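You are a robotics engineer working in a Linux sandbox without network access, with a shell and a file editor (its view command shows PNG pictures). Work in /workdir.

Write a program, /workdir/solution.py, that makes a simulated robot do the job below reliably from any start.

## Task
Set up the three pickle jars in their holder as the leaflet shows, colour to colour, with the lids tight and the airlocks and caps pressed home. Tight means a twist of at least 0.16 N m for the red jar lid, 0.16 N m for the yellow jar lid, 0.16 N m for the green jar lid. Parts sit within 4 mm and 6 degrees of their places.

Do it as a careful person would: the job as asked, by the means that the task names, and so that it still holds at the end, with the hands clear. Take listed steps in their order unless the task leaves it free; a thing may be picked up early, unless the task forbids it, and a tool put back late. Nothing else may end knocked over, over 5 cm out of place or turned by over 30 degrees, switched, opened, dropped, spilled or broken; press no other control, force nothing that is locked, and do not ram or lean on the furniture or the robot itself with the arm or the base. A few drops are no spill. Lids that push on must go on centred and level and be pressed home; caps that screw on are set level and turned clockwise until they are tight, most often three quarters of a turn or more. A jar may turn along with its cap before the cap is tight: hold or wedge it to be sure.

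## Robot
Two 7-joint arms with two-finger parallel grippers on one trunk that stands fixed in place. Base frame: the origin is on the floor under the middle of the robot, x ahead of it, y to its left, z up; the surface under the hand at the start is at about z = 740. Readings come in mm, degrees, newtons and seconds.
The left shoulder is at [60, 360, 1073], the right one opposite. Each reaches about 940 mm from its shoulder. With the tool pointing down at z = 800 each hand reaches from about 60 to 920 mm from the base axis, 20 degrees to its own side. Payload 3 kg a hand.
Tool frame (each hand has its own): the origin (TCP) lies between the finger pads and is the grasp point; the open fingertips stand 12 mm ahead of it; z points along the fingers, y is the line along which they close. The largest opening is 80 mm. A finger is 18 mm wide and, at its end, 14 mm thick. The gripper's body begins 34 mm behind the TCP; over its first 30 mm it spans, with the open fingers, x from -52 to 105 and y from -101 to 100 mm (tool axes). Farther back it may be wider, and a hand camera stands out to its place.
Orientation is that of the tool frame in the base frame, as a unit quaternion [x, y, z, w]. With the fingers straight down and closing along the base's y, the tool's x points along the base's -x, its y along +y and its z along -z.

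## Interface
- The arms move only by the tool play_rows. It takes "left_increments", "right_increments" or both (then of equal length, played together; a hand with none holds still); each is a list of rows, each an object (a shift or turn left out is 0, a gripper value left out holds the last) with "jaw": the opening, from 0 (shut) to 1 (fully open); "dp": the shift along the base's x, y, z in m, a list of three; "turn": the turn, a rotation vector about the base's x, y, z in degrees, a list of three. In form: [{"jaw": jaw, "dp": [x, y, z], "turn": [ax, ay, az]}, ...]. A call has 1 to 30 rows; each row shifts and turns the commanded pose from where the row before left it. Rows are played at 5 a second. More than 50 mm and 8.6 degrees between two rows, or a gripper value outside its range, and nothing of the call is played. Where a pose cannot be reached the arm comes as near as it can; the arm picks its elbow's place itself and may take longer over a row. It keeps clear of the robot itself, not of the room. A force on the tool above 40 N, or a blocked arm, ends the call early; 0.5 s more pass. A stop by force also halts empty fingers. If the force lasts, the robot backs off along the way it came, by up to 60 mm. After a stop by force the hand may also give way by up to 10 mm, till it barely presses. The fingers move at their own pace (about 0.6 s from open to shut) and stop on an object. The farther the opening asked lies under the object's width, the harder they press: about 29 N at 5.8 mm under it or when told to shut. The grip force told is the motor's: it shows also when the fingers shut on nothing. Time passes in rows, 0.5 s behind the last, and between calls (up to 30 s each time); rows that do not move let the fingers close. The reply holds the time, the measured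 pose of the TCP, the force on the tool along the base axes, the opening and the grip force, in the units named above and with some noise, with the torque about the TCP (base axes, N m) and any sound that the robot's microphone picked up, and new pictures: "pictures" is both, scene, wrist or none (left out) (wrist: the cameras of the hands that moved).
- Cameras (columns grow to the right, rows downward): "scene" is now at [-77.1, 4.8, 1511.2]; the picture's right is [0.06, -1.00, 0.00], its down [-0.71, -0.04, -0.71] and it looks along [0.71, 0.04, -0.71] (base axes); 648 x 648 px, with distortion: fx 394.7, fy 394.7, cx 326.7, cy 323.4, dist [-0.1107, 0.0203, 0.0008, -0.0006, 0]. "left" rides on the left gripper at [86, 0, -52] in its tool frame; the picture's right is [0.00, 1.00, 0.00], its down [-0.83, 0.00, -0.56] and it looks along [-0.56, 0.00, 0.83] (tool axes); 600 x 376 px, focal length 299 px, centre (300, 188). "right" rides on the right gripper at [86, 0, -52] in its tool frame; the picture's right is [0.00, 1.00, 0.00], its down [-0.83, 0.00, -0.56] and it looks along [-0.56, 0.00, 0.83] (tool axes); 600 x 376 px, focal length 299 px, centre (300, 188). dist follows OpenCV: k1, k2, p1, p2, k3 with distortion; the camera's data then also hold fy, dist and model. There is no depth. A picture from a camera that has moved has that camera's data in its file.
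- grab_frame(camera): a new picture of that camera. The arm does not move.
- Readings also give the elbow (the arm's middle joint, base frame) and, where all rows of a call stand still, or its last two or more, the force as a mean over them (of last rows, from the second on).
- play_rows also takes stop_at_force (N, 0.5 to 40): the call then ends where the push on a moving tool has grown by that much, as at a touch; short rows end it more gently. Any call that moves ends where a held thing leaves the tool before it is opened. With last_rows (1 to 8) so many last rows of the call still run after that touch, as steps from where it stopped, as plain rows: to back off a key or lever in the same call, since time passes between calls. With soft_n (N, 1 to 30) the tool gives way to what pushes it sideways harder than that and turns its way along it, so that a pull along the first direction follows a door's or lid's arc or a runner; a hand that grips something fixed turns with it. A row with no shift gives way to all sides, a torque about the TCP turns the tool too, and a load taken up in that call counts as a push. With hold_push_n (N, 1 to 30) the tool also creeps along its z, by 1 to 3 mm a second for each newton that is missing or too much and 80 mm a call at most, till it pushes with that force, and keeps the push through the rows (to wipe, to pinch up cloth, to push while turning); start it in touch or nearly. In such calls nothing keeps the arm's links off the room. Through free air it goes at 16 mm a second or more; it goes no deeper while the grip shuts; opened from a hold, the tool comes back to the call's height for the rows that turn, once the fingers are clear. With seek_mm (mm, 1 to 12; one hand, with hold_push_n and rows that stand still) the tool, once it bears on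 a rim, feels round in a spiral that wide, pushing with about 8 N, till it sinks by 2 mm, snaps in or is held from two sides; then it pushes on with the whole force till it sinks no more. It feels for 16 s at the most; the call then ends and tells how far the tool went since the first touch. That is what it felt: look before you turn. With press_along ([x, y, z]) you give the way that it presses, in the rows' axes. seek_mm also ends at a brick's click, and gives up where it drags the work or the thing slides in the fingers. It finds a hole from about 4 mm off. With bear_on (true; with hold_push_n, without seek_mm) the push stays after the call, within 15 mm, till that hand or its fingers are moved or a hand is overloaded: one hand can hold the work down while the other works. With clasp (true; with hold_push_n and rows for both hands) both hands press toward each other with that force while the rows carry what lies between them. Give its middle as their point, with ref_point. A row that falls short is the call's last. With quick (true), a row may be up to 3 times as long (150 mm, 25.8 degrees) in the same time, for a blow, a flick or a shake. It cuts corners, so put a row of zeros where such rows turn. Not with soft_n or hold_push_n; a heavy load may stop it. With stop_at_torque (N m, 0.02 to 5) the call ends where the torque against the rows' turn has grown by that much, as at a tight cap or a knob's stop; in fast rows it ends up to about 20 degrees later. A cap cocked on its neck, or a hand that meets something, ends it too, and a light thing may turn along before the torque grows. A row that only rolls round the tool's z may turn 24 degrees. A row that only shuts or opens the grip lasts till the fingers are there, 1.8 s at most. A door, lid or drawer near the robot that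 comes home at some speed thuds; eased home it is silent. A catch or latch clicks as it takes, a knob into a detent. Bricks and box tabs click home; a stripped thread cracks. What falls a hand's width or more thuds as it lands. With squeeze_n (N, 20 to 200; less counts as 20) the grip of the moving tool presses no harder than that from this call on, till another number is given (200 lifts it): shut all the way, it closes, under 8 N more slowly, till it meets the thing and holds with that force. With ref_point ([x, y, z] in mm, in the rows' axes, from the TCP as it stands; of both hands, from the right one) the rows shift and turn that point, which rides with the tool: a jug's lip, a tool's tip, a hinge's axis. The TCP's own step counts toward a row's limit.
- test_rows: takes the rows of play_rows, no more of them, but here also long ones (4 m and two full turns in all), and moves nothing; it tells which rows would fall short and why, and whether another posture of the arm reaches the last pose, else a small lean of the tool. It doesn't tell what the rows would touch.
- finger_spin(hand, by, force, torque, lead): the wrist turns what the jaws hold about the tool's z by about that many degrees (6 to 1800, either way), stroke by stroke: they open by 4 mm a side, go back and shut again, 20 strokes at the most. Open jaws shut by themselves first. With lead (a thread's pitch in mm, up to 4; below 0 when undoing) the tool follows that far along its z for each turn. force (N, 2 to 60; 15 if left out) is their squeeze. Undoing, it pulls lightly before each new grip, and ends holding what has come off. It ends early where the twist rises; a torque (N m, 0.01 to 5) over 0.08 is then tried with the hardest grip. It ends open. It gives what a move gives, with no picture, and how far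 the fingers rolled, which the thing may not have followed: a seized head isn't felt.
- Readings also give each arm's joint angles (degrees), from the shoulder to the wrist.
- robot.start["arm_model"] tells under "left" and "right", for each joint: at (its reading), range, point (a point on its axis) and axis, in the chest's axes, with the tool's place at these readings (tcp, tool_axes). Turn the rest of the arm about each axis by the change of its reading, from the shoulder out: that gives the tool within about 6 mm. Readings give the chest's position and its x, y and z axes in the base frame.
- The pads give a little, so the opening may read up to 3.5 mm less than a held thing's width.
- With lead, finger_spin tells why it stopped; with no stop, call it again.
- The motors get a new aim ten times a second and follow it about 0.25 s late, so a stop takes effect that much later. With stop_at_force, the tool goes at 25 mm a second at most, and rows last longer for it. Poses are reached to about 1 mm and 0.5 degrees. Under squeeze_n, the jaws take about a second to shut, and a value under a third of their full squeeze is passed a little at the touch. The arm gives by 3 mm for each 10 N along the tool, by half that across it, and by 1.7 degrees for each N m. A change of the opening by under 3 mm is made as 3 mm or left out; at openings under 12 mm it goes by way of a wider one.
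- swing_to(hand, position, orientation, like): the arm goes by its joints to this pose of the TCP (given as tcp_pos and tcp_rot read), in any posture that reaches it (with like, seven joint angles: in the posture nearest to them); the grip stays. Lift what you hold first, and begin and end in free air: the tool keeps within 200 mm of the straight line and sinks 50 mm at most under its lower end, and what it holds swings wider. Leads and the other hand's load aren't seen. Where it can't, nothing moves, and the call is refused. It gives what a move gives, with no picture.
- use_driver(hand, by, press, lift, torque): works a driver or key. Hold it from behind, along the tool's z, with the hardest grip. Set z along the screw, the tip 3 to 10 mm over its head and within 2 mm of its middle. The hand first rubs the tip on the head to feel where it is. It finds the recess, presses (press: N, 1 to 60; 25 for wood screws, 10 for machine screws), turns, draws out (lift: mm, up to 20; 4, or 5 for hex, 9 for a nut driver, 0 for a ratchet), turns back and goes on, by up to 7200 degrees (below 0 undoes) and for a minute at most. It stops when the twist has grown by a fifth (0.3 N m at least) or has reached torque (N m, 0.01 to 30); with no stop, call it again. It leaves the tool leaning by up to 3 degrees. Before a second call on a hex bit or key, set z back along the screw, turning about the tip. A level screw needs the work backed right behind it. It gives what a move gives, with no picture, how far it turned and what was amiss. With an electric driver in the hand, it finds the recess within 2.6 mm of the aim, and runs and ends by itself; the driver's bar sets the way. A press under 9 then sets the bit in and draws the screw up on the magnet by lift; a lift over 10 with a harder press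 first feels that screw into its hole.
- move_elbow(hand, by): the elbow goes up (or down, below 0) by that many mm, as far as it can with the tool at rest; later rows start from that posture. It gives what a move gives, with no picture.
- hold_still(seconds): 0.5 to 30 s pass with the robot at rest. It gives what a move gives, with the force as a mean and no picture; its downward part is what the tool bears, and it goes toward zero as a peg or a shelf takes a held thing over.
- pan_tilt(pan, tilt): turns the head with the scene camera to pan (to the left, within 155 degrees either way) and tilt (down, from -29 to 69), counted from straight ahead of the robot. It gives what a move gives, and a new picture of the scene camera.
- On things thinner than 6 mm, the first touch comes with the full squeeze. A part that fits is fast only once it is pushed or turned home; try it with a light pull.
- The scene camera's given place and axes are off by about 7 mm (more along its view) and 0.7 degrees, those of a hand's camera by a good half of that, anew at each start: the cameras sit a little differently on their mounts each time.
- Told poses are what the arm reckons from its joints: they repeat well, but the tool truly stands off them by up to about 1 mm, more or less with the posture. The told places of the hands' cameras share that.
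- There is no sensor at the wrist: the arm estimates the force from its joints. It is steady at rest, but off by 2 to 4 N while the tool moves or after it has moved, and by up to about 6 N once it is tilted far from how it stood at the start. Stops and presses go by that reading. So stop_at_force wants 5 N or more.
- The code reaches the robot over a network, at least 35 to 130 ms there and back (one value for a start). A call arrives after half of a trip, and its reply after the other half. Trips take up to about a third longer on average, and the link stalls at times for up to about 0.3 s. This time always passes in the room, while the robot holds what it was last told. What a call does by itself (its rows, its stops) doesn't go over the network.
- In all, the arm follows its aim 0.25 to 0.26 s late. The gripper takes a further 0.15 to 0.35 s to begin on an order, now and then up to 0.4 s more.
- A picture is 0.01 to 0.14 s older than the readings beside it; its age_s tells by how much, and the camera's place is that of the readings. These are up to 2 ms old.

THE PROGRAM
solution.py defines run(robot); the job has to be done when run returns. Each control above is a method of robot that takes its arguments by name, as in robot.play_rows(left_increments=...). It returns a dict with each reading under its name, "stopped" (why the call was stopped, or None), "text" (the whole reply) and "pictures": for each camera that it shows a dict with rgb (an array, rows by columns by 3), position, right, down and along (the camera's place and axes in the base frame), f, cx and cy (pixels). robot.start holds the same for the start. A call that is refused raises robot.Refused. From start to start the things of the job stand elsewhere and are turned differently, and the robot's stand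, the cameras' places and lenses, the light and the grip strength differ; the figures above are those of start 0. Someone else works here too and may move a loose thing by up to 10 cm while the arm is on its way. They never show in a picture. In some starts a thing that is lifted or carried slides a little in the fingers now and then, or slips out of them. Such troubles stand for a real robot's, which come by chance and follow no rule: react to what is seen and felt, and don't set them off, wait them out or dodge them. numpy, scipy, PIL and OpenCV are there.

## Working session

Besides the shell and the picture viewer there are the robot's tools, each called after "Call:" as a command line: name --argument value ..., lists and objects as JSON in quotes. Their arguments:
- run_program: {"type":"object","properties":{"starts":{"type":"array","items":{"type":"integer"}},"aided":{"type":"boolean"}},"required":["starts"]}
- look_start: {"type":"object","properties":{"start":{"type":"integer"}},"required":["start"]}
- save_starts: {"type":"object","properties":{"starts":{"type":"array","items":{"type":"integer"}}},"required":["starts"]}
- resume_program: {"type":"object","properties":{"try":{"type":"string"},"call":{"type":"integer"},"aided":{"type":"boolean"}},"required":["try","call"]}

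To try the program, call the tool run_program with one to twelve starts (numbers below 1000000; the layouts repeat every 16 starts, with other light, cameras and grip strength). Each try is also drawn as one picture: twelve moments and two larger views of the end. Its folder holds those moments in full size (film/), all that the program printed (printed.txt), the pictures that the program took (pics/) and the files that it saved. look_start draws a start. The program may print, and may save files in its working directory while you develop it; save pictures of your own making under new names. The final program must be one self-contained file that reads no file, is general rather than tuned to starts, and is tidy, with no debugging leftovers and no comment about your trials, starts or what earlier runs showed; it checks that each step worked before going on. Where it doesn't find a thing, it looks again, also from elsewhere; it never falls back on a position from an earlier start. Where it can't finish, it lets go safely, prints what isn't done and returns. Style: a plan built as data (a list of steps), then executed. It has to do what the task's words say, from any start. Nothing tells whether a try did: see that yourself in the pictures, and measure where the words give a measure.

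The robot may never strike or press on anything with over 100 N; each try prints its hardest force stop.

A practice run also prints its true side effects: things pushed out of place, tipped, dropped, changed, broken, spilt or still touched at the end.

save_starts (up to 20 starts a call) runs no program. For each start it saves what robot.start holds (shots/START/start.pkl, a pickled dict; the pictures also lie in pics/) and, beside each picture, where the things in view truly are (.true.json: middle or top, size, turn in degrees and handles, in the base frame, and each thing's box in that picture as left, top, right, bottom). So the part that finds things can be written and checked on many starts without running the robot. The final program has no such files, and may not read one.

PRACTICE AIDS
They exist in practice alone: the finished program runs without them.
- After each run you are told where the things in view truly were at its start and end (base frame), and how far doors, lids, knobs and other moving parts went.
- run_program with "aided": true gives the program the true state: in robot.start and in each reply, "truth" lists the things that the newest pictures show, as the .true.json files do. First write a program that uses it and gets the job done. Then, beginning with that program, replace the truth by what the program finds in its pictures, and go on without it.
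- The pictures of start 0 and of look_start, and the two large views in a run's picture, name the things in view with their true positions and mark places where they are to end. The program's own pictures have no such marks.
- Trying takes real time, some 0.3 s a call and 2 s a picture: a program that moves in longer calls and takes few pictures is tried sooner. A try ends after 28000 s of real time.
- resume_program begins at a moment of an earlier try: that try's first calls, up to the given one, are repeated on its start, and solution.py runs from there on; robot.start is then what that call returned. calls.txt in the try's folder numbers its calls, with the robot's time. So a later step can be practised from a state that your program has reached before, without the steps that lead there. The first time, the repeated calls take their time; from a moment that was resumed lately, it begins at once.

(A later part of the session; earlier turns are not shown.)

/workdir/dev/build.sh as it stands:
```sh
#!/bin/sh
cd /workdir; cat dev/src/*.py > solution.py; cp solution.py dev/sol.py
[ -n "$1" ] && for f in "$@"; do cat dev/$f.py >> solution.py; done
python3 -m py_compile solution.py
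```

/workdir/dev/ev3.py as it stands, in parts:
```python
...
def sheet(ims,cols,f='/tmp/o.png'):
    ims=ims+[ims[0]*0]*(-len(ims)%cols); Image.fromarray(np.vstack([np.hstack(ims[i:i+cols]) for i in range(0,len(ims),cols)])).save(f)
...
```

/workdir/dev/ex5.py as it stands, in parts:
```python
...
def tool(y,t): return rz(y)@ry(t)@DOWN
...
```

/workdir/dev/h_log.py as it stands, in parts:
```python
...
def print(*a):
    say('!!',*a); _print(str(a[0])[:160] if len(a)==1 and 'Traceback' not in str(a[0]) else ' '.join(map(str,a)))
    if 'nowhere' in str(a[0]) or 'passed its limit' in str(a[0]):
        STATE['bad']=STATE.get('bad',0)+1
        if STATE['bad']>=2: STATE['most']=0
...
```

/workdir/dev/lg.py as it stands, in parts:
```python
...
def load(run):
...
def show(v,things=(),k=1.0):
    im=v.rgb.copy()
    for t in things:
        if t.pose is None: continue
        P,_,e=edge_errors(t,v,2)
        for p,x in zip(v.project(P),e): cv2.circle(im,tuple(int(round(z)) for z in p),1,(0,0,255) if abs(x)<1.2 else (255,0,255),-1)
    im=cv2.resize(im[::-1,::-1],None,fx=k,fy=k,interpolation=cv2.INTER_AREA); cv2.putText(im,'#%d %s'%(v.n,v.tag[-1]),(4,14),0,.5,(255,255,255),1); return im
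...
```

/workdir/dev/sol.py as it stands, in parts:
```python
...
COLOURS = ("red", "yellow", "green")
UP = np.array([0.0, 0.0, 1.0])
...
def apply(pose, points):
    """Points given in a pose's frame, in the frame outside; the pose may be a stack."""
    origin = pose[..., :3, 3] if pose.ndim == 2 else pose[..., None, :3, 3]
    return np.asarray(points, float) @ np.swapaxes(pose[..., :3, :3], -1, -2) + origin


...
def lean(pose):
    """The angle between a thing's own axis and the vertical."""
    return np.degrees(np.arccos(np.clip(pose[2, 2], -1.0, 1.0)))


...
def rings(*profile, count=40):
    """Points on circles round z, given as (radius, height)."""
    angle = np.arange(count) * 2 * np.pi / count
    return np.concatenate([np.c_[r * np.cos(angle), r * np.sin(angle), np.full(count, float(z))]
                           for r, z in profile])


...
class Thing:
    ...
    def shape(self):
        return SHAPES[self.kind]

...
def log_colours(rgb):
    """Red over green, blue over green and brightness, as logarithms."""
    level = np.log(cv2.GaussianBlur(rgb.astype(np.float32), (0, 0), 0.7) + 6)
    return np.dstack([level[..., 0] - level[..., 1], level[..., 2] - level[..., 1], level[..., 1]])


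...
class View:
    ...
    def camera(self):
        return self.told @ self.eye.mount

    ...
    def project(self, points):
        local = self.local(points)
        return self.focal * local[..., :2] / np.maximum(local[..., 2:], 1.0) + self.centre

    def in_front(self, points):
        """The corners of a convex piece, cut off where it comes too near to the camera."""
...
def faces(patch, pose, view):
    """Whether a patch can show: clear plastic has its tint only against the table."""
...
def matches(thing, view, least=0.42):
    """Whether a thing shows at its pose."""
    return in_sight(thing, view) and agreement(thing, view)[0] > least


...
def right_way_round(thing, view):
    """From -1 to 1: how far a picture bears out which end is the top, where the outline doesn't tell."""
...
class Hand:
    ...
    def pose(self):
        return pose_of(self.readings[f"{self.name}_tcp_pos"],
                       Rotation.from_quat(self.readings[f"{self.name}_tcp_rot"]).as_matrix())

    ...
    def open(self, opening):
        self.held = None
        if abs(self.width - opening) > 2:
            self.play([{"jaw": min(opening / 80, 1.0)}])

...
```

View /tmp/o.png

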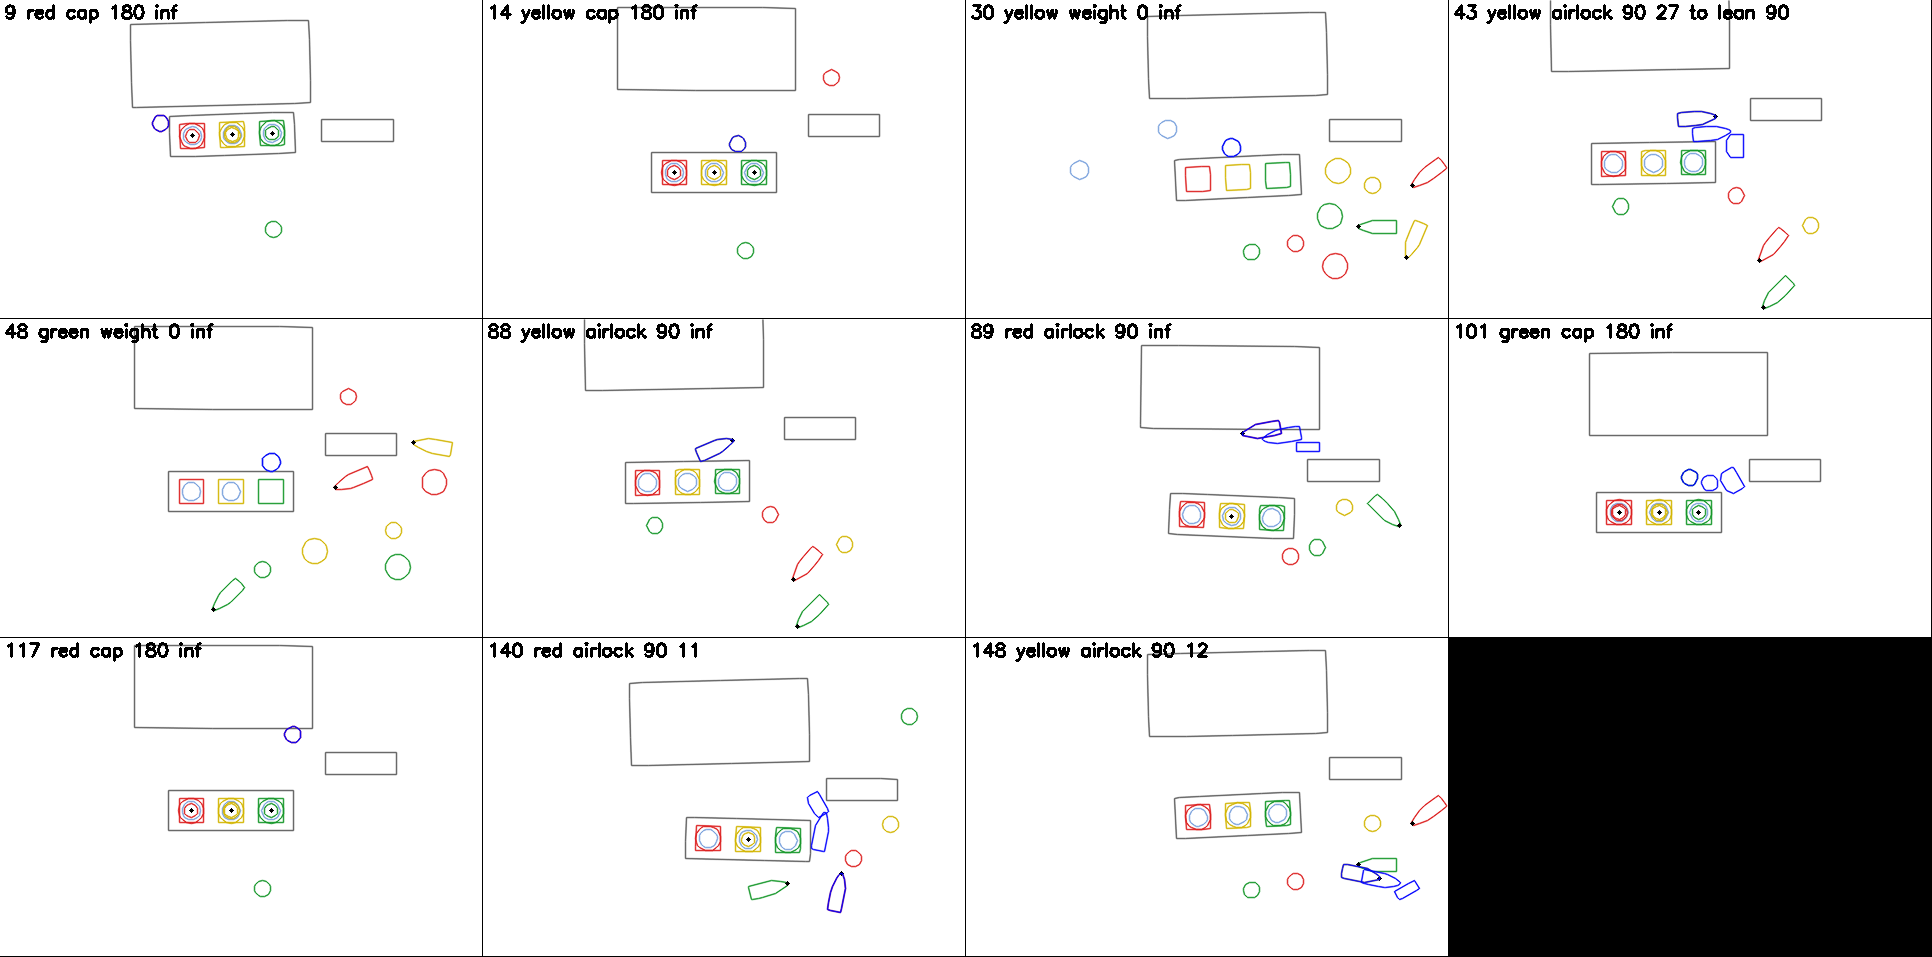

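```bash
cd /workdir; sh dev/build.sh h_log h_drop
```

```text
(no output)
```

Call:
run_program --starts '[144,145,146,147,149,150]' --aided true

```text
start 144: the program ran to its end; ended at 1267 s after 720 calls; force stops 0; side effects: none; picture: runs/027_start144/film.png
truly, at the start (base frame, mm): oak jar holder middle [564.0, -9.0, 757.0], turned -170.0 degrees; red label jar middle [814.0, 361.0, 799.0], turned 54.0 degrees; glass weight middle [557.0, 517.0, 753.0], turned 91.0 degrees; yellow label jar middle [742.0, 121.0, 799.0], turned 92.0 degrees; glass weight middle [714.0, 252.0, 753.0], turned -163.0 degrees; green label jar middle [696.0, 344.0, 799.0], turned -75.0 degrees; glass weight middle [549.0, 225.0, 753.0], turned 53.0 degrees; red jar lid middle [694.0, -164.0, 750.0], turned 144.0 degrees; red airlock middle [561.0, -368.0, 756.0], turned -78.0 degrees; red airlock cap middle [443.0, -212.0, 746.0], turned -82.0 degrees; yellow jar lid middle [542.0, -145.0, 750.0], turned 28.0 degrees; yellow airlock middle [899.0, -361.0, 756.0], turned -48.0 degrees; yellow airlock cap middle [805.0, -38.0, 746.0], turned 82.0 degrees; green jar lid middle [601.0, -298.0, 750.0], turned 46.0 degrees; green airlock middle [716.0, -424.0, 756.0], turned 118.0 degrees; green airlock cap middle [777.0, 37.0, 746.0], turned 180.0 degrees
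truly, at the end (base frame, mm): oak jar holder middle [564.0, -9.0, 757.0], turned -170.0 degrees; red label jar middle [657.0, 8.0, 808.0], turned 11.0 degrees; yellow label jar middle [564.0, -9.0, 808.0], turned 101.0 degrees; glass weight middle [657.0, 8.0, 846.0], turned -178.0 degrees; green label jar middle [470.0, -26.0, 808.0], turned -169.0 degrees; red jar lid middle [657.0, 8.0, 865.0], turned 66.0 degrees; red airlock middle [657.0, 8.0, 908.0], turned -147.0 degrees; red airlock cap middle [657.0, 8.0, 950.0], turned -56.0 degrees; yellow jar lid middle [564.0, -9.0, 865.0], turned -52.0 degrees; yellow airlock middle [564.0, -9.0, 908.0], turned -95.0 degrees; yellow airlock cap middle [564.0, -9.0, 950.0], turned 90.0 degrees; green jar lid middle [470.0, -26.0, 865.0], turned -18.0 degrees; green airlock middle [470.0, -26.0, 908.0], turned -82.0 degrees; green airlock cap middle [470.0, -26.0, 950.0], turned 100.0 degrees
stand the green jar in its pocket: the green jar slipped out of the fingers
put a weight into the green jar: the green weight slipped out of the fingers
press the yellow airlock into its lid: the yellow airlock slipped out of the fingers
press the yellow airlock into its lid: the yellow airlock slipped out of the fingers
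press the yellow cap onto its airlock: the yellow cap slipped out of the fingers
All three jars are set up.
cpu 161 views 115 calls 720 t 1267.1

start 145: the program ran to its end; ended at 1374 s after 898 calls; force stops 2, the hardest at 110 N; side effects: none; picture: runs/027_start145/film.png
truly, at the start (base frame, mm): oak jar holder middle [679.0, -27.0, 757.0], turned -87.0 degrees; red label jar middle [545.0, 32.0, 799.0], turned 29.0 degrees; glass weight middle [694.0, 351.0, 753.0], turned 136.0 degrees; yellow label jar middle [475.0, 363.0, 799.0], turned 4.0 degrees; glass weight middle [792.0, 140.0, 753.0], turned -53.0 degrees; green label jar middle [650.0, 198.0, 799.0], turned 125.0 degrees; glass weight middle [394.0, 206.0, 753.0], turned 50.0 degrees; red jar lid middle [467.0, -258.0, 750.0], turned -105.0 degrees; red airlock middle [686.0, -478.0, 756.0], turned -52.0 degrees; red airlock cap middle [520.0, -164.0, 746.0], turned -71.0 degrees; yellow jar lid middle [693.0, -264.0, 750.0], turned -179.0 degrees; yellow airlock middle [529.0, -444.0, 756.0], turned -22.0 degrees; yellow airlock cap middle [659.0, -346.0, 746.0], turned -9.0 degrees; green jar lid middle [585.0, -245.0, 750.0], turned 87.0 degrees; green airlock middle [787.0, -16.0, 756.0], turned -77.0 degrees; green airlock cap middle [805.0, -124.0, 746.0], turned -82.0 degrees
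truly, at the end (base frame, mm): oak jar holder middle [679.0, -27.0, 757.0], turned -87.0 degrees; red label jar middle [674.0, 69.0, 808.0], turned 3.0 degrees; yellow label jar middle [678.0, -26.0, 808.0], turned -88.0 degrees; green label jar middle [426.0, 69.0, 799.0], turned 1.0 degrees; glass weight middle [394.0, 206.0, 753.0], turned 50.0 degrees; red jar lid middle [467.0, -258.0, 750.0], turned -105.0 degrees; red airlock middle [686.0, -478.0, 756.0], turned -52.0 degrees; red airlock cap middle [520.0, -164.0, 746.0], turned -71.0 degrees; yellow jar lid middle [693.0, -264.0, 750.0], turned -179.0 degrees; yellow airlock middle [529.0, -444.0, 756.0], turned -22.0 degrees; yellow airlock cap middle [659.0, -346.0, 746.0], turned -9.0 degrees; green jar lid middle [585.0, -245.0, 750.0], turned 87.0 degrees; green airlock middle [421.0, -123.0, 756.0], turned -1.0 degrees; green airlock cap middle [500.0, -62.0, 746.0], turned -66.0 degrees
fetch forward what the jars would hem in: the green airlock slipped out of the fingers
stand the green jar in its pocket: the green jar slipped out of the fingers
stand the green jar in its pocket: the fingers did not close on the green jar as they should
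stand the green jar in its pocket: the fingers did not close on the green jar as they should
stand the green jar in its pocket: the fingers did not close on the green jar as they should
stand the green jar in its pocket: the fingers did not close on the green jar as they should
stand the green jar in its pocket: the fingers did not close on the green jar as they should
stand the green jar in its pocket: the fingers did not close on the green jar as they should
stand the green jar in its pocket: the fingers did not close on the green jar as they should
stand the green jar in its pocket: the fingers did not close on the green jar as they should
stand the green jar in its pocket: the hand met something over the green jar
stand the green jar in its pocket: the fingers did not close on the green jar as they should
look: stopped in row 2 (left hand): the force on the tool passed its limit at 108 N (the readings are from after the stop); the commanded pose is now the measur
look: stopped in row 2 (left hand): the force on the tool passed its limit at 110 N (the readings are from after the stop); the commanded pose is now the measur
 point, FROM_NEAR)
  File "solution.py", line 1729, in look_round
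    views += self.picture_from(hand, pose)
             ~~~~~~~~~~~~~~~~~^^^^^^^^^^^^
  File "
cpu 136 views 143 calls 898 t 1373.8

start 146: the program ran to its end; ended at 1047 s after 627 calls; force stops 0; side effects: none; picture: runs/027_start146/film.png
truly, at the start (base frame, mm): oak jar holder middle [690.0, 70.0, 757.0], turned -90.0 degrees; red label jar middle [823.0, 425.0, 799.0], turned -125.0 degrees; glass weight middle [538.0, 193.0, 753.0], turned 75.0 degrees; yellow label jar middle [686.0, 295.0, 799.0], turned -175.0 degrees; glass weight middle [428.0, 200.0, 753.0], turned -2.0 degrees; green label jar middle [644.0, 423.0, 799.0], turned -20.0 degrees; glass weight middle [560.0, 99.0, 753.0], turned 52.0 degrees; red jar lid middle [711.0, -413.0, 750.0], turned -10.0 degrees; red airlock middle [716.0, -220.0, 756.0], turned -67.0 degrees; red airlock cap middle [915.0, -209.0, 746.0], turned 69.0 degrees; yellow jar lid middle [548.0, -129.0, 750.0], turned -144.0 degrees; yellow airlock middle [798.0, -409.0, 756.0], turned -110.0 degrees; yellow airlock cap middle [596.0, -317.0, 746.0], turned -2.0 degrees; green jar lid middle [509.0, -326.0, 750.0], turned -81.0 degrees; green airlock middle [811.0, 71.0, 756.0], turned -36.0 degrees; green airlock cap middle [503.0, -5.0, 746.0], turned -10.0 degrees
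truly, at the end (base frame, mm): oak jar holder middle [690.0, 70.0, 757.0], turned -90.0 degrees; red label jar middle [690.0, 165.0, 808.0], turned -179.0 degrees; glass weight middle [690.0, 165.0, 846.0], turned 75.0 degrees; yellow label jar middle [690.0, 70.0, 808.0], turned -179.0 degrees; glass weight middle [689.0, -25.0, 846.0], turned -18.0 degrees; green label jar middle [690.0, -25.0, 808.0], turned -89.0 degrees; glass weight middle [691.0, 71.0, 846.0], turned 37.0 degrees; red jar lid middle [690.0, 165.0, 865.0], turned -54.0 degrees; red airlock middle [690.0, 165.0, 908.0], turned 177.0 degrees; red airlock cap middle [690.0, 165.0, 950.0], turned 84.0 degrees; yellow jar lid middle [690.0, 70.0, 865.0], turned 126.0 degrees; yellow airlock middle [690.0, 70.0, 908.0], turned -180.0 degrees; yellow airlock cap middle [690.0, 70.0, 950.0], turned 28.0 degrees; green jar lid middle [690.0, -25.0, 865.0], turned -139.0 degrees; green airlock middle [690.0, -25.0, 908.0], turned -177.0 degrees; green airlock cap middle [690.0, -25.0, 950.0], turned 5.0 degrees
put a weight into the green jar: the green weight slipped out of the fingers
put a weight into the green jar: the green weight slipped out of the fingers
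press the green cap onto its airlock: the green cap slipped out of the fingers
All three jars are set up.
cpu 123 views 100 calls 627 t 1046.9

start 147: the program ran to its end; ended at 1101 s after 622 calls; force stops 0; side effects: none; picture: runs/027_start147/film.png
truly, at the start (base frame, mm): oak jar holder middle [767.0, 112.0, 757.0], turned 83.0 degrees; red label jar middle [878.0, 421.0, 799.0], turned 141.0 degrees; glass weight middle [739.0, 374.0, 753.0], turned -14.0 degrees; yellow label jar middle [611.0, 413.0, 799.0], turned -137.0 degrees; glass weight middle [652.0, 278.0, 753.0], turned 151.0 degrees; green label jar middle [535.0, 253.0, 799.0], turned -131.0 degrees; glass weight middle [945.0, 294.0, 753.0], turned -56.0 degrees; red jar lid middle [437.0, -135.0, 750.0], turned -29.0 degrees; red airlock middle [514.0, -344.0, 756.0], turned 8.0 degrees; red airlock cap middle [649.0, 105.0, 746.0], turned -153.0 degrees; yellow jar lid middle [510.0, 60.0, 750.0], turned -99.0 degrees; yellow airlock middle [666.0, -99.0, 756.0], turned 169.0 degrees; yellow airlock cap middle [626.0, 6.0, 746.0], turned -59.0 degrees; green jar lid middle [598.0, -229.0, 750.0], turned 53.0 degrees; green airlock middle [830.0, -132.0, 756.0], turned 95.0 degrees; green airlock cap middle [801.0, -385.0, 746.0], turned 40.0 degrees
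truly, at the end (base frame, mm): oak jar holder middle [767.0, 112.0, 757.0], turned 83.0 degrees; red label jar middle [755.0, 18.0, 808.0], turned 84.0 degrees; glass weight middle [755.0, 18.0, 846.0], turned -34.0 degrees; yellow label jar middle [768.0, 111.0, 808.0], turned 173.0 degrees; glass weight middle [767.0, 111.0, 846.0], turned 139.0 degrees; green label jar middle [780.0, 206.0, 808.0], turned 172.0 degrees; glass weight middle [780.0, 206.0, 846.0], turned -124.0 degrees; red jar lid middle [755.0, 18.0, 865.0], turned -126.0 degrees; red airlock middle [755.0, 18.0, 908.0], turned -127.0 degrees; red airlock cap middle [755.0, 18.0, 950.0], turned -174.0 degrees; yellow jar lid middle [768.0, 111.0, 865.0], turned -165.0 degrees; yellow airlock middle [767.0, 111.0, 907.0], turned 128.0 degrees; yellow airlock cap middle [767.0, 111.0, 950.0], turned -36.0 degrees; green jar lid middle [780.0, 206.0, 865.0], turned 0.0 degrees; green airlock middle [780.0, 206.0, 908.0], turned 135.0 degrees; green airlock cap middle [780.0, 206.0, 950.0], turned 94.0 degrees
stand the yellow jar in its pocket: the yellow jar slipped out of the fingers
put a weight into the yellow jar: the yellow weight slipped out of the fingers
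press the green airlock into its lid: the green airlock slipped out of the fingers
press the green airlock into its lid: the green airlock slipped out of the fingers
All three jars are set up.
cpu 116 views 98 calls 622 t 1100.8

start 149: the program ran to its end; ended at 986 s after 555 calls; force stops 0; side effects: none; picture: runs/027_start149/film.png
truly, at the start (base frame, mm): oak jar holder middle [690.0, 70.0, 757.0], turned -90.0 degrees; red label jar middle [515.0, 127.0, 799.0], turned 164.0 degrees; glass weight middle [591.0, 343.0, 753.0], turned -51.0 degrees; yellow label jar middle [944.0, 412.0, 799.0], turned -80.0 degrees; glass weight middle [672.0, 387.0, 753.0], turned 144.0 degrees; green label jar middle [775.0, 288.0, 799.0], turned -147.0 degrees; glass weight middle [812.0, 114.0, 753.0], turned 164.0 degrees; red jar lid middle [464.0, -139.0, 750.0], turned -56.0 degrees; red airlock middle [555.0, -22.0, 756.0], turned 125.0 degrees; red airlock cap middle [648.0, 261.0, 746.0], turned -164.0 degrees; yellow jar lid middle [596.0, -149.0, 750.0], turned 87.0 degrees; yellow airlock middle [783.0, -380.0, 756.0], turned -87.0 degrees; yellow airlock cap middle [715.0, -362.0, 746.0], turned 101.0 degrees; green jar lid middle [658.0, -244.0, 750.0], turned -110.0 degrees; green airlock middle [561.0, -255.0, 756.0], turned -115.0 degrees; green airlock cap middle [628.0, -383.0, 746.0], turned 57.0 degrees
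truly, at the end (base frame, mm): oak jar holder middle [690.0, 70.0, 757.0], turned -90.0 degrees; red label jar middle [689.0, 165.0, 808.0], turned -180.0 degrees; glass weight middle [690.0, -25.0, 846.0], turned -79.0 degrees; yellow label jar middle [690.0, 70.0, 808.0], turned -90.0 degrees; glass weight middle [690.0, 164.0, 846.0], turned 129.0 degrees; green label jar middle [689.0, -24.0, 808.0], turned -180.0 degrees; glass weight middle [690.0, 70.0, 846.0], turned 165.0 degrees; red jar lid middle [689.0, 165.0, 865.0], turned -116.0 degrees; red airlock middle [689.0, 165.0, 908.0], turned 179.0 degrees; red airlock cap middle [689.0, 165.0, 950.0], turned 121.0 degrees; yellow jar lid middle [690.0, 70.0, 865.0], turned -33.0 degrees; yellow airlock middle [690.0, 70.0, 908.0], turned 73.0 degrees; yellow airlock cap middle [690.0, 70.0, 950.0], turned 115.0 degrees; green jar lid middle [689.0, -24.0, 865.0], turned 140.0 degrees; green airlock middle [689.0, -24.0, 908.0], turned -180.0 degrees; green airlock cap middle [689.0, -24.0, 950.0], turned 86.0 degrees
put a weight into the green jar: the green weight slipped out of the fingers
press the yellow airlock into its lid: the yellow airlock does not show in the fingers as it should
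All three jars are set up.
cpu 121 views 89 calls 555 t 985.9

start 150: the program ran to its end; ended at 989 s after 578 calls; force stops 0; side effects: none; picture: runs/027_start150/film.png
truly, at the start (base frame, mm): oak jar holder middle [781.0, 68.0, 757.0], turned -88.0 degrees; red label jar middle [467.0, 397.0, 799.0], turned -127.0 degrees; glass weight middle [665.0, 228.0, 753.0], turned -62.0 degrees; yellow label jar middle [533.0, 232.0, 799.0], turned -163.0 degrees; glass weight middle [546.0, 48.0, 753.0], turned -126.0 degrees; green label jar middle [796.0, 406.0, 799.0], turned -95.0 degrees; glass weight middle [563.0, 426.0, 753.0], turned -111.0 degrees; red jar lid middle [400.0, -126.0, 750.0], turned 137.0 degrees; red airlock middle [845.0, -339.0, 756.0], turned -102.0 degrees; red airlock cap middle [678.0, -19.0, 746.0], turned 87.0 degrees; yellow jar lid middle [611.0, -143.0, 750.0], turned 30.0 degrees; yellow airlock middle [558.0, -301.0, 756.0], turned -124.0 degrees; yellow airlock cap middle [533.0, -387.0, 746.0], turned 175.0 degrees; green jar lid middle [716.0, -211.0, 750.0], turned -89.0 degrees; green airlock middle [715.0, -330.0, 756.0], turned 68.0 degrees; green airlock cap middle [556.0, -30.0, 746.0], turned -86.0 degrees
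truly, at the end (base frame, mm): oak jar holder middle [781.0, 68.0, 757.0], turned -88.0 degrees; red label jar middle [778.0, 163.0, 808.0], turned -88.0 degrees; glass weight middle [782.0, 67.0, 846.0], turned -78.0 degrees; yellow label jar middle [781.0, 67.0, 808.0], turned -179.0 degrees; glass weight middle [778.0, 163.0, 846.0], turned -112.0 degrees; green label jar middle [784.0, -28.0, 808.0], turned -179.0 degrees; glass weight middle [784.0, -27.0, 846.0], turned -119.0 degrees; red jar lid middle [778.0, 163.0, 865.0], turned 95.0 degrees; red airlock middle [778.0, 163.0, 908.0], turned -180.0 degrees; red airlock cap middle [778.0, 163.0, 950.0], turned 104.0 degrees; yellow jar lid middle [781.0, 67.0, 865.0], turned -40.0 degrees; yellow airlock middle [781.0, 67.0, 908.0], turned -134.0 degrees; yellow airlock cap middle [781.0, 67.0, 950.0], turned 160.0 degrees; green jar lid middle [784.0, -28.0, 865.0], turned -117.0 degrees; green airlock middle [784.0, -28.0, 908.0], turned -117.0 degrees; green airlock cap middle [784.0, -28.0, 950.0], turned -101.0 degrees
stand the red jar in its pocket: the red jar slipped out of the fingers
stand the green jar in its pocket: the green jar slipped out of the fingers
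screw the yellow lid on tight: the yellow lid slipped out of the fingers
screw the yellow lid on tight: the yellow lid slipped out of the fingers
screw the green lid on tight: the green lid slipped out of the fingers
All three jars are set up.
cpu 96 views 93 calls 578 t 988.7
```

```bash
cd /workdir; grep -n "" runs/027_start145/trace.txt | sed -n '55,130p' | cut -c1-190
```

```text
55: 358.7 #225     ['heard: thud']
56: 358.7 #225    DROP green jar (649.3,198.2,994.0)
57: 360.2 #226 !! stand the green jar in its pocket: the green jar slipped out of the fingers
58: 360.2 #226 STEP stand the green jar in its pocket
59: 360.2 #226    SEARCH green jar
60: 398.9 #251    review lost ['green jar']
61: 434.6 #277    examine True (529.9,276.0,769.0) green jar ag 1.00/120 err (2.4,-0.5,0.1) lean 90.0/90
62: 434.6 #277    found green jar (531.4,274.5,769.1) lean 90 
63: 434.6 #277   take green jar (531.4,274.5,769.1) left slant 65 skew 0 cost 26.2 to (380.0,60.0,740.0) lean 0
64: 453.3 #284    recheck True green jar ag 1.00/120 err (2.3,-0.7,0.1) lean 90.0/90
65: 457.5 #286     feel 8.0 free (-0.0,0.0,0.1) z 785.5
66: 459.3 #287     shut 58.0 44.9
67: 467.9 #291     elbow left [196.0, 264.1, 1353.8]
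68: 468.9 #293    grasp green jar ag 0.00/0 err (-1.1,-0.4,2.2) lean 0.2/180 change (-0.0,-0.0,-0.0) (0.0,-0.0,-0.0)
69: 472.5 #295     feel 8.0 touch (0.3,0.1,7.8) z 791.8
70: 474.8 #298    recheck True green jar ag 0.00/0 at (380.0,60.0,799.0)
71: 474.8 #298   take green jar (380.0,60.0,799.0) left slant 10 skew 0 cost 1.1 
72: 484.4 #304    recheck True green jar ag 0.96/98 at (381.2,59.9,799.0)
73: 488.6 #306     feel 8.0 free (-0.4,-0.0,0.4) z 854.3
74: 490.1 #307     shut 64.3 45.4
75: 492.9 #309 !! stand the green jar in its pocket: the fingers did not close on the green jar as they should
76: 492.9 #309 STEP stand the green jar in its pocket
77: 492.9 #309    SEARCH green jar
78: 512.4 #323     elbow left [8.9, 364.0, 1396.0]
79: 531.2 #335    review lost ['green jar']
80: 531.2 #335    examine True (380.6,58.4,799.0) green jar ag 0.68/182 at (381.8,60.3,799.0)
81: 531.2 #335    found green jar (381.8,60.3,799.0) lean 0 
82: 531.2 #335   take green jar (381.8,60.3,799.0) right slant 10 skew 0 cost 13.2 
83: 540.3 #339     elbow left [-83.0, 299.9, 1359.9]
84: 547.3 #344    recheck True green jar ag 0.97/100 at (380.0,61.4,799.0)
85: 551.6 #346     feel 8.0 free (0.9,-0.3,-0.7) z 853.2
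86: 553.4 #347     shut 63.8 45.4
87: 556.1 #349 !! stand the green jar in its pocket: the fingers did not close on the green jar as they should
88: 556.1 #349 STEP stand the green jar in its pocket
89: 594.4 #390    review lost ['green jar']
90: 594.4 #390    SEARCH green jar
91: 636.2 #417    review lost ['green jar']
92: 636.2 #417    examine True (380.9,58.9,799.0) green jar ag 0.70/181 err (0.9,0.6,0.0) lean 0.0/180
93: 636.2 #417    found green jar (381.9,60.6,799.0) lean 0 
94: 636.2 #417   take green jar (381.9,60.6,799.0) left slant 10 skew 0 cost 25.3 
95: 643.8 #423    recheck True green jar ag 0.99/98 err (1.1,0.4,0.0) lean 0.0/180
96: 647.9 #425     feel 8.0 free (0.3,-0.3,0.0) z 853.9
97: 649.6 #426     shut 58.0 45.1
98: 651.8 #428 !! stand the green jar in its pocket: the fingers did not close on the green jar as they should
99: 651.8 #428 STEP stand the green jar in its pocket
100: 651.8 #428    SEARCH green jar
101: 689.9 #453    review lost ['green jar']
102: 689.9 #453    examine True (381.5,58.9,799.0) green jar ag 0.67/181 at (381.9,60.4,799.0)
103: 689.9 #453    found green jar (381.9,60.4,799.0) lean 0 
104: 689.9 #453   take green jar (381.9,60.4,799.0) right slant 10 skew 0 cost 37.4 
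105: 699.5 #457     elbow left [-95.0, 331.0, 1359.0]
106: 707.8 #462    recheck True green jar ag 0.98/100 at (380.1,61.6,799.0)
107: 712.0 #464     feel 8.0 free (0.6,-0.6,-0.3) z 853.6
108: 713.7 #465     shut 64.7 45.0
109: 716.2 #467 !! stand the green jar in its pocket: the fingers did not close on the green jar as they should
110: 716.2 #467 STEP stand the green jar in its pocket
111: 716.2 #467    SEARCH green jar
112: 760.6 #495    review lost ['green jar']
113: 760.6 #495    examine True (380.9,58.7,799.0) green jar ag 0.72/181 at (381.8,60.5,799.0)
114: 760.6 #495    found green jar (381.8,60.5,799.0) lean 0 
115: 760.6 #495   SHOVE green jar (381.8,60.5,799.0) left cost 35.4 (58.0,15.5,-0.0) tilt 45
116: 779.7 #502     feel 8.0 free (0.9,0.9,-0.1) z 757.3
117: 781.7 #503     feel 12.0 touch (-36.4,-10.0,1.0) z 758.3
118: 783.6 #505    SEARCH green jar
119: 823.0 #530    review lost ['green jar']
120: 823.0 #530    examine True (388.3,60.3,799.0) green jar ag 0.72/181 at (388.9,62.2,799.0)
121: 823.0 #530    found green jar (388.9,62.2,799.0) lean 0 
122: 823.0 #530   take green jar (388.9,62.2,799.0) right slant 10 skew 0 cost 1.5 
123: 831.4 #534     elbow left [-96.1, 333.0, 1359.0]
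124: 836.8 #539    recheck True green jar ag 0.97/101 at (388.0,62.5,799.0)
125: 841.1 #541     feel 8.0 free (0.3,-0.6,-0.2) z 853.7
126: 843.6 #542     shut 58.0 45.1
127: 845.9 #544 !! stand the green jar in its pocket: the fingers did not close on the green jar as they should
128: 845.9 #544 STEP stand the green jar in its pocket
129: 845.9 #544    SEARCH green jar
130: 889.0 #572    review lost ['green jar']
```

```bash
cd /workdir; tail -42 runs/027_start145/trace.txt | cut -c1-230
```

```text
1196.8 #773   take green jar (427.1,69.8,799.0) right slant 20 skew 0 cost 1.6 
1205.5 #777     elbow left [-113.2, 373.1, 1350.0]
1212.7 #783    recheck True green jar ag 0.98/98 err (-0.2,1.3,0.0) lean 0.0/180
1216.2 #785     feel 8.0 touch (0.9,-0.3,10.9) z 865.8
1217.4 #786 !! stand the green jar in its pocket: the hand met something over the green jar
1217.4 #786 STEP stand the green jar in its pocket
1217.4 #786    SEARCH green jar
1260.3 #814    review lost ['green jar']
1260.3 #814    examine True (425.4,67.6,799.0) green jar ag 0.81/93 at (427.0,69.8,799.0)
1260.3 #814    found green jar (427.0,69.8,799.0) lean 0 
1260.3 #814   take green jar (427.0,69.8,799.0) left slant 10 skew 0 cost 13.9 
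1272.0 #820    recheck True green jar ag 0.96/97 at (425.6,69.4,799.0)
1276.2 #822     feel 8.0 free (0.3,-0.1,-0.1) z 853.8
1277.9 #823     shut 64.5 44.4
1280.2 #825 !! stand the green jar in its pocket: the fingers did not close on the green jar as they should
1280.2 #825 STEP stand the green jar in its pocket
1316.2 #863    review lost ['green jar']
1316.2 #863    SEARCH green jar
1360.2 #891    review lost ['green jar']
1360.2 #891    examine False (425.5,68.2,799.0) 
1366.0 #894     STOP play_rows stopped in row 2 (left hand): the force on the tool passed its limit at 108 N (the readings are from after the stop); the commanded pose is now the me
1366.0 #894 !! look: stopped in row 2 (left hand): the force on the tool passed its limit at 108 N (the readings are from after the stop); the commanded pose is now the measured one
1373.8 #898     STOP play_rows stopped in row 2 (left hand): the force on the tool passed its limit at 110 N (the readings are from after the stop); the commanded pose is now the me
1373.8 #898 !! look: stopped in row 2 (left hand): the force on the tool passed its limit at 110 N (the readings are from after the stop); the commanded pose is now the measured one
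1373.8 #898 !!  point, FROM_NEAR)
  File "solution.py", line 1729, in look_round
    views += self.picture_from(hand, pose)
             ~~~~~~~~~~~~~~~~~^^^^^^^^^^^^
  File "solution.py", line 1688, in picture_from
    hand.travel(pose, self.room())
    ~~~~~~~~~~~^^^^^^^^^^^^^^^^^^^
  File "solution.py", line 1235, in travel
    and self.reaches(level + [goal])):
        ~~~~~~~~~~~~^^^^^^^^^^^^^^^^
  File "solution.py", line 1191, in reaches
    reply = self.robot.test_rows(**{f"{self.name}_increments": rows_through(self.pose, poses)})
  File "solution.py", line 2325, in f
    if STATE['n']>STATE.get('most',1300): raise Enough()
                                          ^^^^^^^^^^^^^^
<run_path>.Enough

1373.8 #898 !! cpu 136 views 143 calls 898 t 1373.8
```

```bash
cd /workdir/dev; grep -n "" ../runs/027_start145/calls.txt | sed -n '886,900p' | cut -c1-420; python3 - <<'E'
from lg import *
V=load('027_start145')
ims=[]
for v in V:
    if 238<v.n<280 or 320<v.n<336 or v.n>880:
        j=v.T['jar','green']
        print(v.n,v.hand,v.tag[-2:],v.tool[:3,3].round(), round(180-lean(v.tool)), j.pose is not None and round(right_way_round(j,v),2))
        ims.append(show(v,[],0.8))
sheet(ims[:16],4)
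E
```

```text
886:886 1350.3 s test_rows
887:887 1351.1 s play_rows
888:888 1357.7 s play_rows
889:889 1359.3 s play_rows
890:890 1360.2 s play_rows
891:891 1360.3 s grab_frame
892:892 1361.7 s test_rows
893:893 1364.9 s play_rows
894:894 1366.0 s play_rows
895:895 1366.3 s test_rows
896:896 1367.1 s play_rows
897:897 1372.7 s play_rows
898:898 1373.8 s play_rows
240 left ['look_round', 'picture_from'] [506. 280. 855.] 10 False
245 left ['look_round', 'picture_from'] [518. 278. 857.] 15 False
251 left ['look_round', 'picture_from'] [528. 267. 858.] 0 False
256 left ['look_round', 'picture_from'] [542. 255. 856.] 20 -0.14
261 left ['look_round', 'picture_from'] [548. 288. 857.] 20 0.15
266 left ['look_round', 'picture_from'] [515. 261. 856.] 20 0.03
272 left ['look_round', 'picture_from'] [521. 294. 857.] 20 0.19
277 left ['look_round', 'picture_from'] [560. 269. 855.] 25 0.42
325 left ['look_round', 'picture_from'] [363.  75. 884.] 10 False
330 left ['look_round', 'picture_from'] [370.  68. 888.] 15 False
335 left ['look_round', 'picture_from'] [375.  52. 888.] 0 False
885 left ['look_round', 'picture_from'] [414.  76. 888.] 15 False
891 left ['look_round', 'picture_from'] [420.  61. 889.] 0 False
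```

View /tmp/o.png

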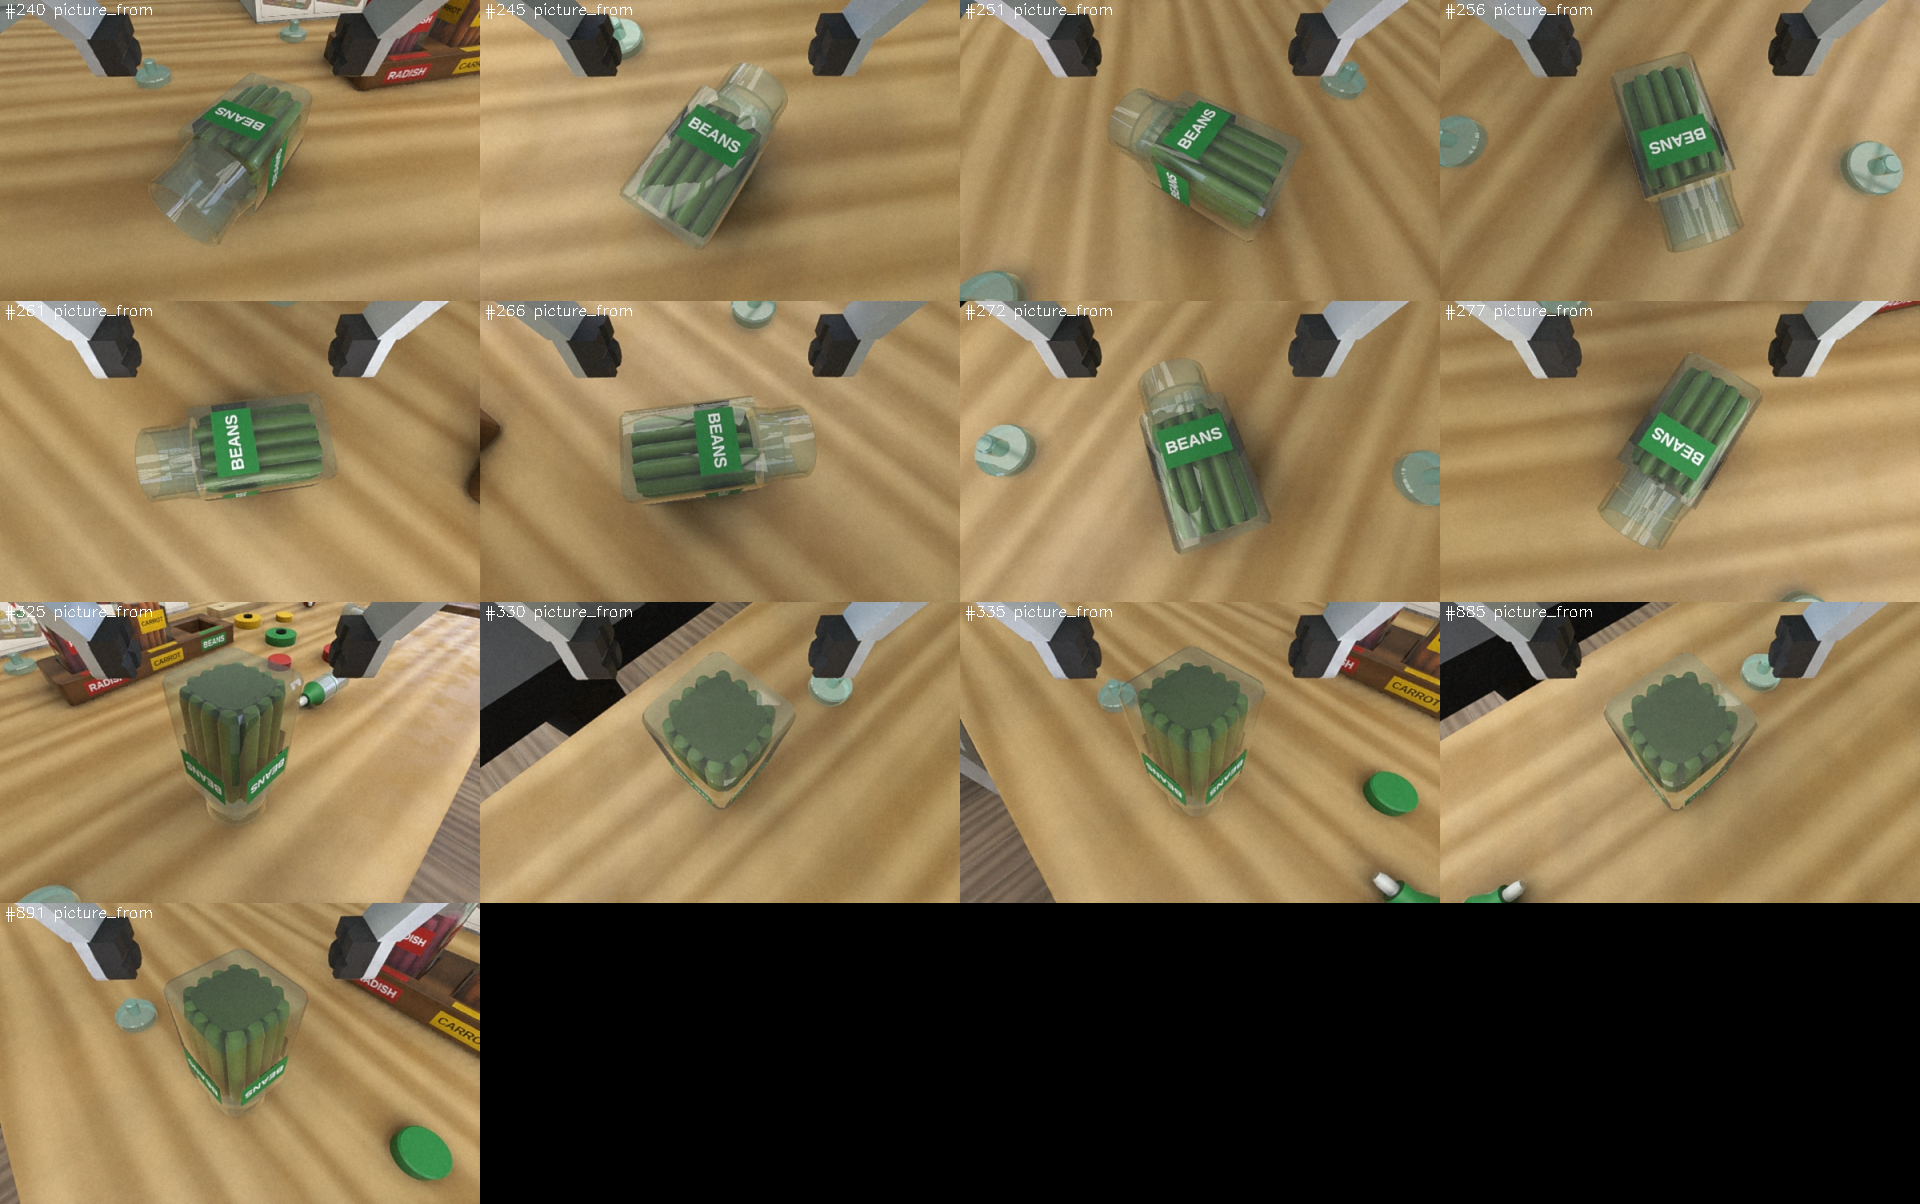

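```bash
cd /workdir/dev; cat > ev37.py <<'E'
# which end of a jar is the top: the pickles' outline
from lg import *
import os
PICKLES=rings((22,8),(22,78),count=12)
def filling(jar,view,dbg=False):
    def area(points):
        mask=np.zeros(view.rgb.shape[:2],np.uint8)
        outline=cv2.convexHull(view.project(view.in_front(apply(jar.pose,points))).astype(np.int32))
        return cv2.fillConvexPoly(mask,outline,1)>0
    low,high=area(PICKLES),area(PICKLES*[1,1,-1]+116*UP)
    free=view.free()>0
    for patch in jar.shape.patches:
        if faces(patch,jar.pose,view): free&=~area(patch.points)
    parts=[m&free for m in (low&high,low&~area(rings((26,32),(26,114),count=12)),high&~area(rings((26,2),(26,84),count=12)))]
    n=[m.sum() for m in parts]
    if min(n)<40: return None
    C=log_colours(view.rgb)-view.eye.table
    ref,a,b=(np.median(C[m],0) for m in parts)
    return ref,a,b,n
if __name__=='__main__':
  D=[]
  for r in sorted(os.listdir('/workdir/runs')):
    if not os.path.exists(f'/workdir/runs/{r}/log.pkl') or r<'022': continue
    for v in load(r):
        for c in COLOURS:
            j=v.T['jar',c]
            if j.pose is None or j.placed or v.held==j.key or not v.truth: continue
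            t=[x for x in v.truth if x['name']==c+' label jar']
            d=np.linalg.norm(v.camera[:3,3]-j.middle)
            if d>340 or d<60 or not matches(j,v,.6): continue
            f=filling(j,v)
            if f is None: continue
            D.append(dict(r=r,n=v.n,c=c,lean=lean(j.pose),tilt=t[0].get('tilt') if t else None,f=f,d=d,sl=j.pose[:3,2]@(v.camera[:3,3]-j.middle)/d,old=right_way_round(j,v),tag=v.tag[-1]))
  pickle.dump(D,open('/tmp/j.pkl','wb')); print(len(D))
E
python3 ev37.py; python3 - <<'E'
import pickle,numpy as np,collections
D=pickle.load(open('/tmp/j.pkl','rb'))
W=np.array([1,1,.5])
G=collections.defaultdict(list)
for d in D:
    ref,a,b,n=d['f']; s=np.linalg.norm((b-ref)*W)-np.linalg.norm((a-ref)*W); d['s']=s
    if d['lean']>20 or d['r']=='027_start145' and d['c']=='green' and d['n']>290: G[d['r'],d['c'],round(d['lean']),d['tilt']].append('%d:%.2f(%.1f)'%(d['n'],s,d['old']))
for k in G: print(k,*G[k][:14])
for c in('red','yellow','green'):
    U=[d for d in D if d['c']==c and d['lean']<20 and not(d['r']=='027_start145' and d['c']=='green' and d['n']>290)]
    print(c,len(U),np.percentile([d['s'] for d in U],[0,1,5,25,50,90]).round(2),[ (d['r'],d['n'],round(d['sl'],2)) for d in U if d['s']<-.1][:6])
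E
```

```text
181
('022_start110', 'green', 90, 90) 180:-0.04(0.0)
('025_start121', 'yellow', 90, 90) 231:0.14(0.9) 269:-0.19(0.0) 306:-0.12(0.0) 344:-0.12(0.0) 419:-0.12(0.0) 456:0.16(0.8) 494:0.25(1.0) 497:0.14(0.7) 536:0.47(0.8)
('026_start137', 'yellow', 90, 90) 197:-0.22(0.0)
('027_start145', 'green', 90, 90) 256:-0.23(-0.1) 261:-0.16(0.2) 266:-0.21(0.0) 272:-0.24(0.2) 277:-0.24(0.4) 284:-0.06(0.0)
('027_start145', 'green', 0, 180) 423:-0.08(0.0)
red 52 [-0.45 -0.4  -0.32 -0.11 -0.02  0.25] [('022_start109', 174, np.float64(0.7)), ('022_start110', 128, np.float64(0.7)), ('022_start112', 177, np.float64(0.71)), ('022_start113', 208, np.float64(0.61)), ('022_start114', 201, np.float64(0.67)), ('022_start115', 125, np.float64(0.65))]
yellow 34 [-0.49 -0.48 -0.4  -0.28 -0.2  -0.11] [('022_start109', 156, np.float64(0.74)), ('022_start110', 105, np.float64(0.85)), ('022_start111', 145, np.float64(0.84)), ('022_start111', 148, np.float64(0.69)), ('022_start112', 156, np.float64(0.86)), ('022_start112', 159, np.float64(0.71))]
green 77 [-0.36 -0.35 -0.26 -0.16 -0.11  0.06] [('022_start109', 171, np.float64(0.67)), ('022_start109', 189, np.float64(0.85)), ('022_start109', 192, np.float64(0.7)), ('022_start110', 143, np.float64(0.86)), ('022_start110', 146, np.float64(0.7)), ('022_start110', 207, np.float64(0.85))]
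```

```bash
cd /workdir/dev; cat > /tmp/s.py <<'E'
import sys; sys.path.insert(0,'/workdir/dev')
from ev37 import *
ims=[]
for r,c,ns in (('022_start109','yellow',[156]),('022_start109','red',[174]),('022_start109','green',[171,189]),('025_start121','yellow',[231,269,456,536]),('027_start145','green',[256,261,423,304])):
    for v in load(r):
        if v.n in ns:
            j=v.T['jar',c]; im=v.rgb.copy()
            for P,col in ((PICKLES,(0,0,255)),(PICKLES*[1,1,-1]+116*UP,(255,0,255))):
                cv2.polylines(im,[cv2.convexHull(v.project(apply(j.pose,P)).astype(np.int32))],True,col,1)
            f=filling(j,v); print(r,v.n,f and [np.round(x,2) for x in f])
            ims.append(cv2.resize(im[::-1,::-1],None,fx=.8,fy=.8))
sheet(ims,4)
E
python3 /tmp/s.py
```

```text
022_start109 156 [array([-0.06,  0.19, -0.32], dtype=float32), array([ 0.2 , -0.07, -0.34], dtype=float32), array([-0.1 ,  0.13, -0.15], dtype=float32), array([8877,  794, 6060])]
022_start109 174 [array([-0.08,  0.34, -0.37], dtype=float32), array([ 0.31,  0.3 , -0.6 ], dtype=float32), array([-0.17,  0.16, -0.13], dtype=float32), array([8929, 1068, 6344])]
022_start109 171 [array([-0.3 ,  0.18, -0.28], dtype=float32), array([-0.26,  0.02, -0.8 ], dtype=float32), array([-0.22,  0.26,  0.04], dtype=float32), array([3878,  813, 2320])]
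022_start109 189 [array([-0.28,  0.17, -0.32], dtype=float32), array([-0.08, -0.07, -0.53], dtype=float32), array([-0.22,  0.25,  0.07], dtype=float32), array([5681,  330, 2210])]
025_start121 231 [array([ 0.02,  0.18, -0.49], dtype=float32), array([ 0.12,  0.15, -0.41], dtype=float32), array([-0.22,  0.24, -0.3 ], dtype=float32), array([6556, 1733, 4285])]
025_start121 269 [array([-0.11,  0.25, -0.6 ], dtype=float32), array([ 0.11,  0.14, -0.43], dtype=float32), array([-0.18,  0.22, -0.54], dtype=float32), array([14857,   596,  7039])]
025_start121 456 [array([ 0.03,  0.17, -0.5 ], dtype=float32), array([ 0.14,  0.13, -0.4 ], dtype=float32), array([-0.23,  0.25, -0.31], dtype=float32), array([6381, 1751, 4092])]
025_start121 536 [array([ 0.25, -0.05, -0.54], dtype=float32), array([ 0.22,  0.02, -0.44], dtype=float32), array([-0.21,  0.22, -0.22], dtype=float32), array([ 770, 2381, 1362])]
027_start145 256 [array([-0.35,  0.09, -0.43], dtype=float32), array([-0.21,  0.23, -0.05], dtype=float32), array([-0.38,  0.08, -0.38], dtype=float32), array([2709, 3932, 2668])]
027_start145 261 [array([-0.36,  0.09, -0.18], dtype=float32), array([-0.2 ,  0.2 ,  0.03], dtype=float32), array([-0.39,  0.03, -0.18], dtype=float32), array([2773, 3766, 3462])]
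027_start145 304 [array([-0.18,  0.03, -0.29], dtype=float32), array([-0.12,  0.13,  0.12], dtype=float32), array([-0.32,  0.16, -0.04], dtype=float32), array([6430,  312, 2552])]
027_start145 423 [array([-0.26, -0.05, -0.35], dtype=float32), array([-0.08,  0.08, -0.07], dtype=float32), array([-0.32,  0.12, -0.33], dtype=float32), array([6304,  314, 2503])]
```

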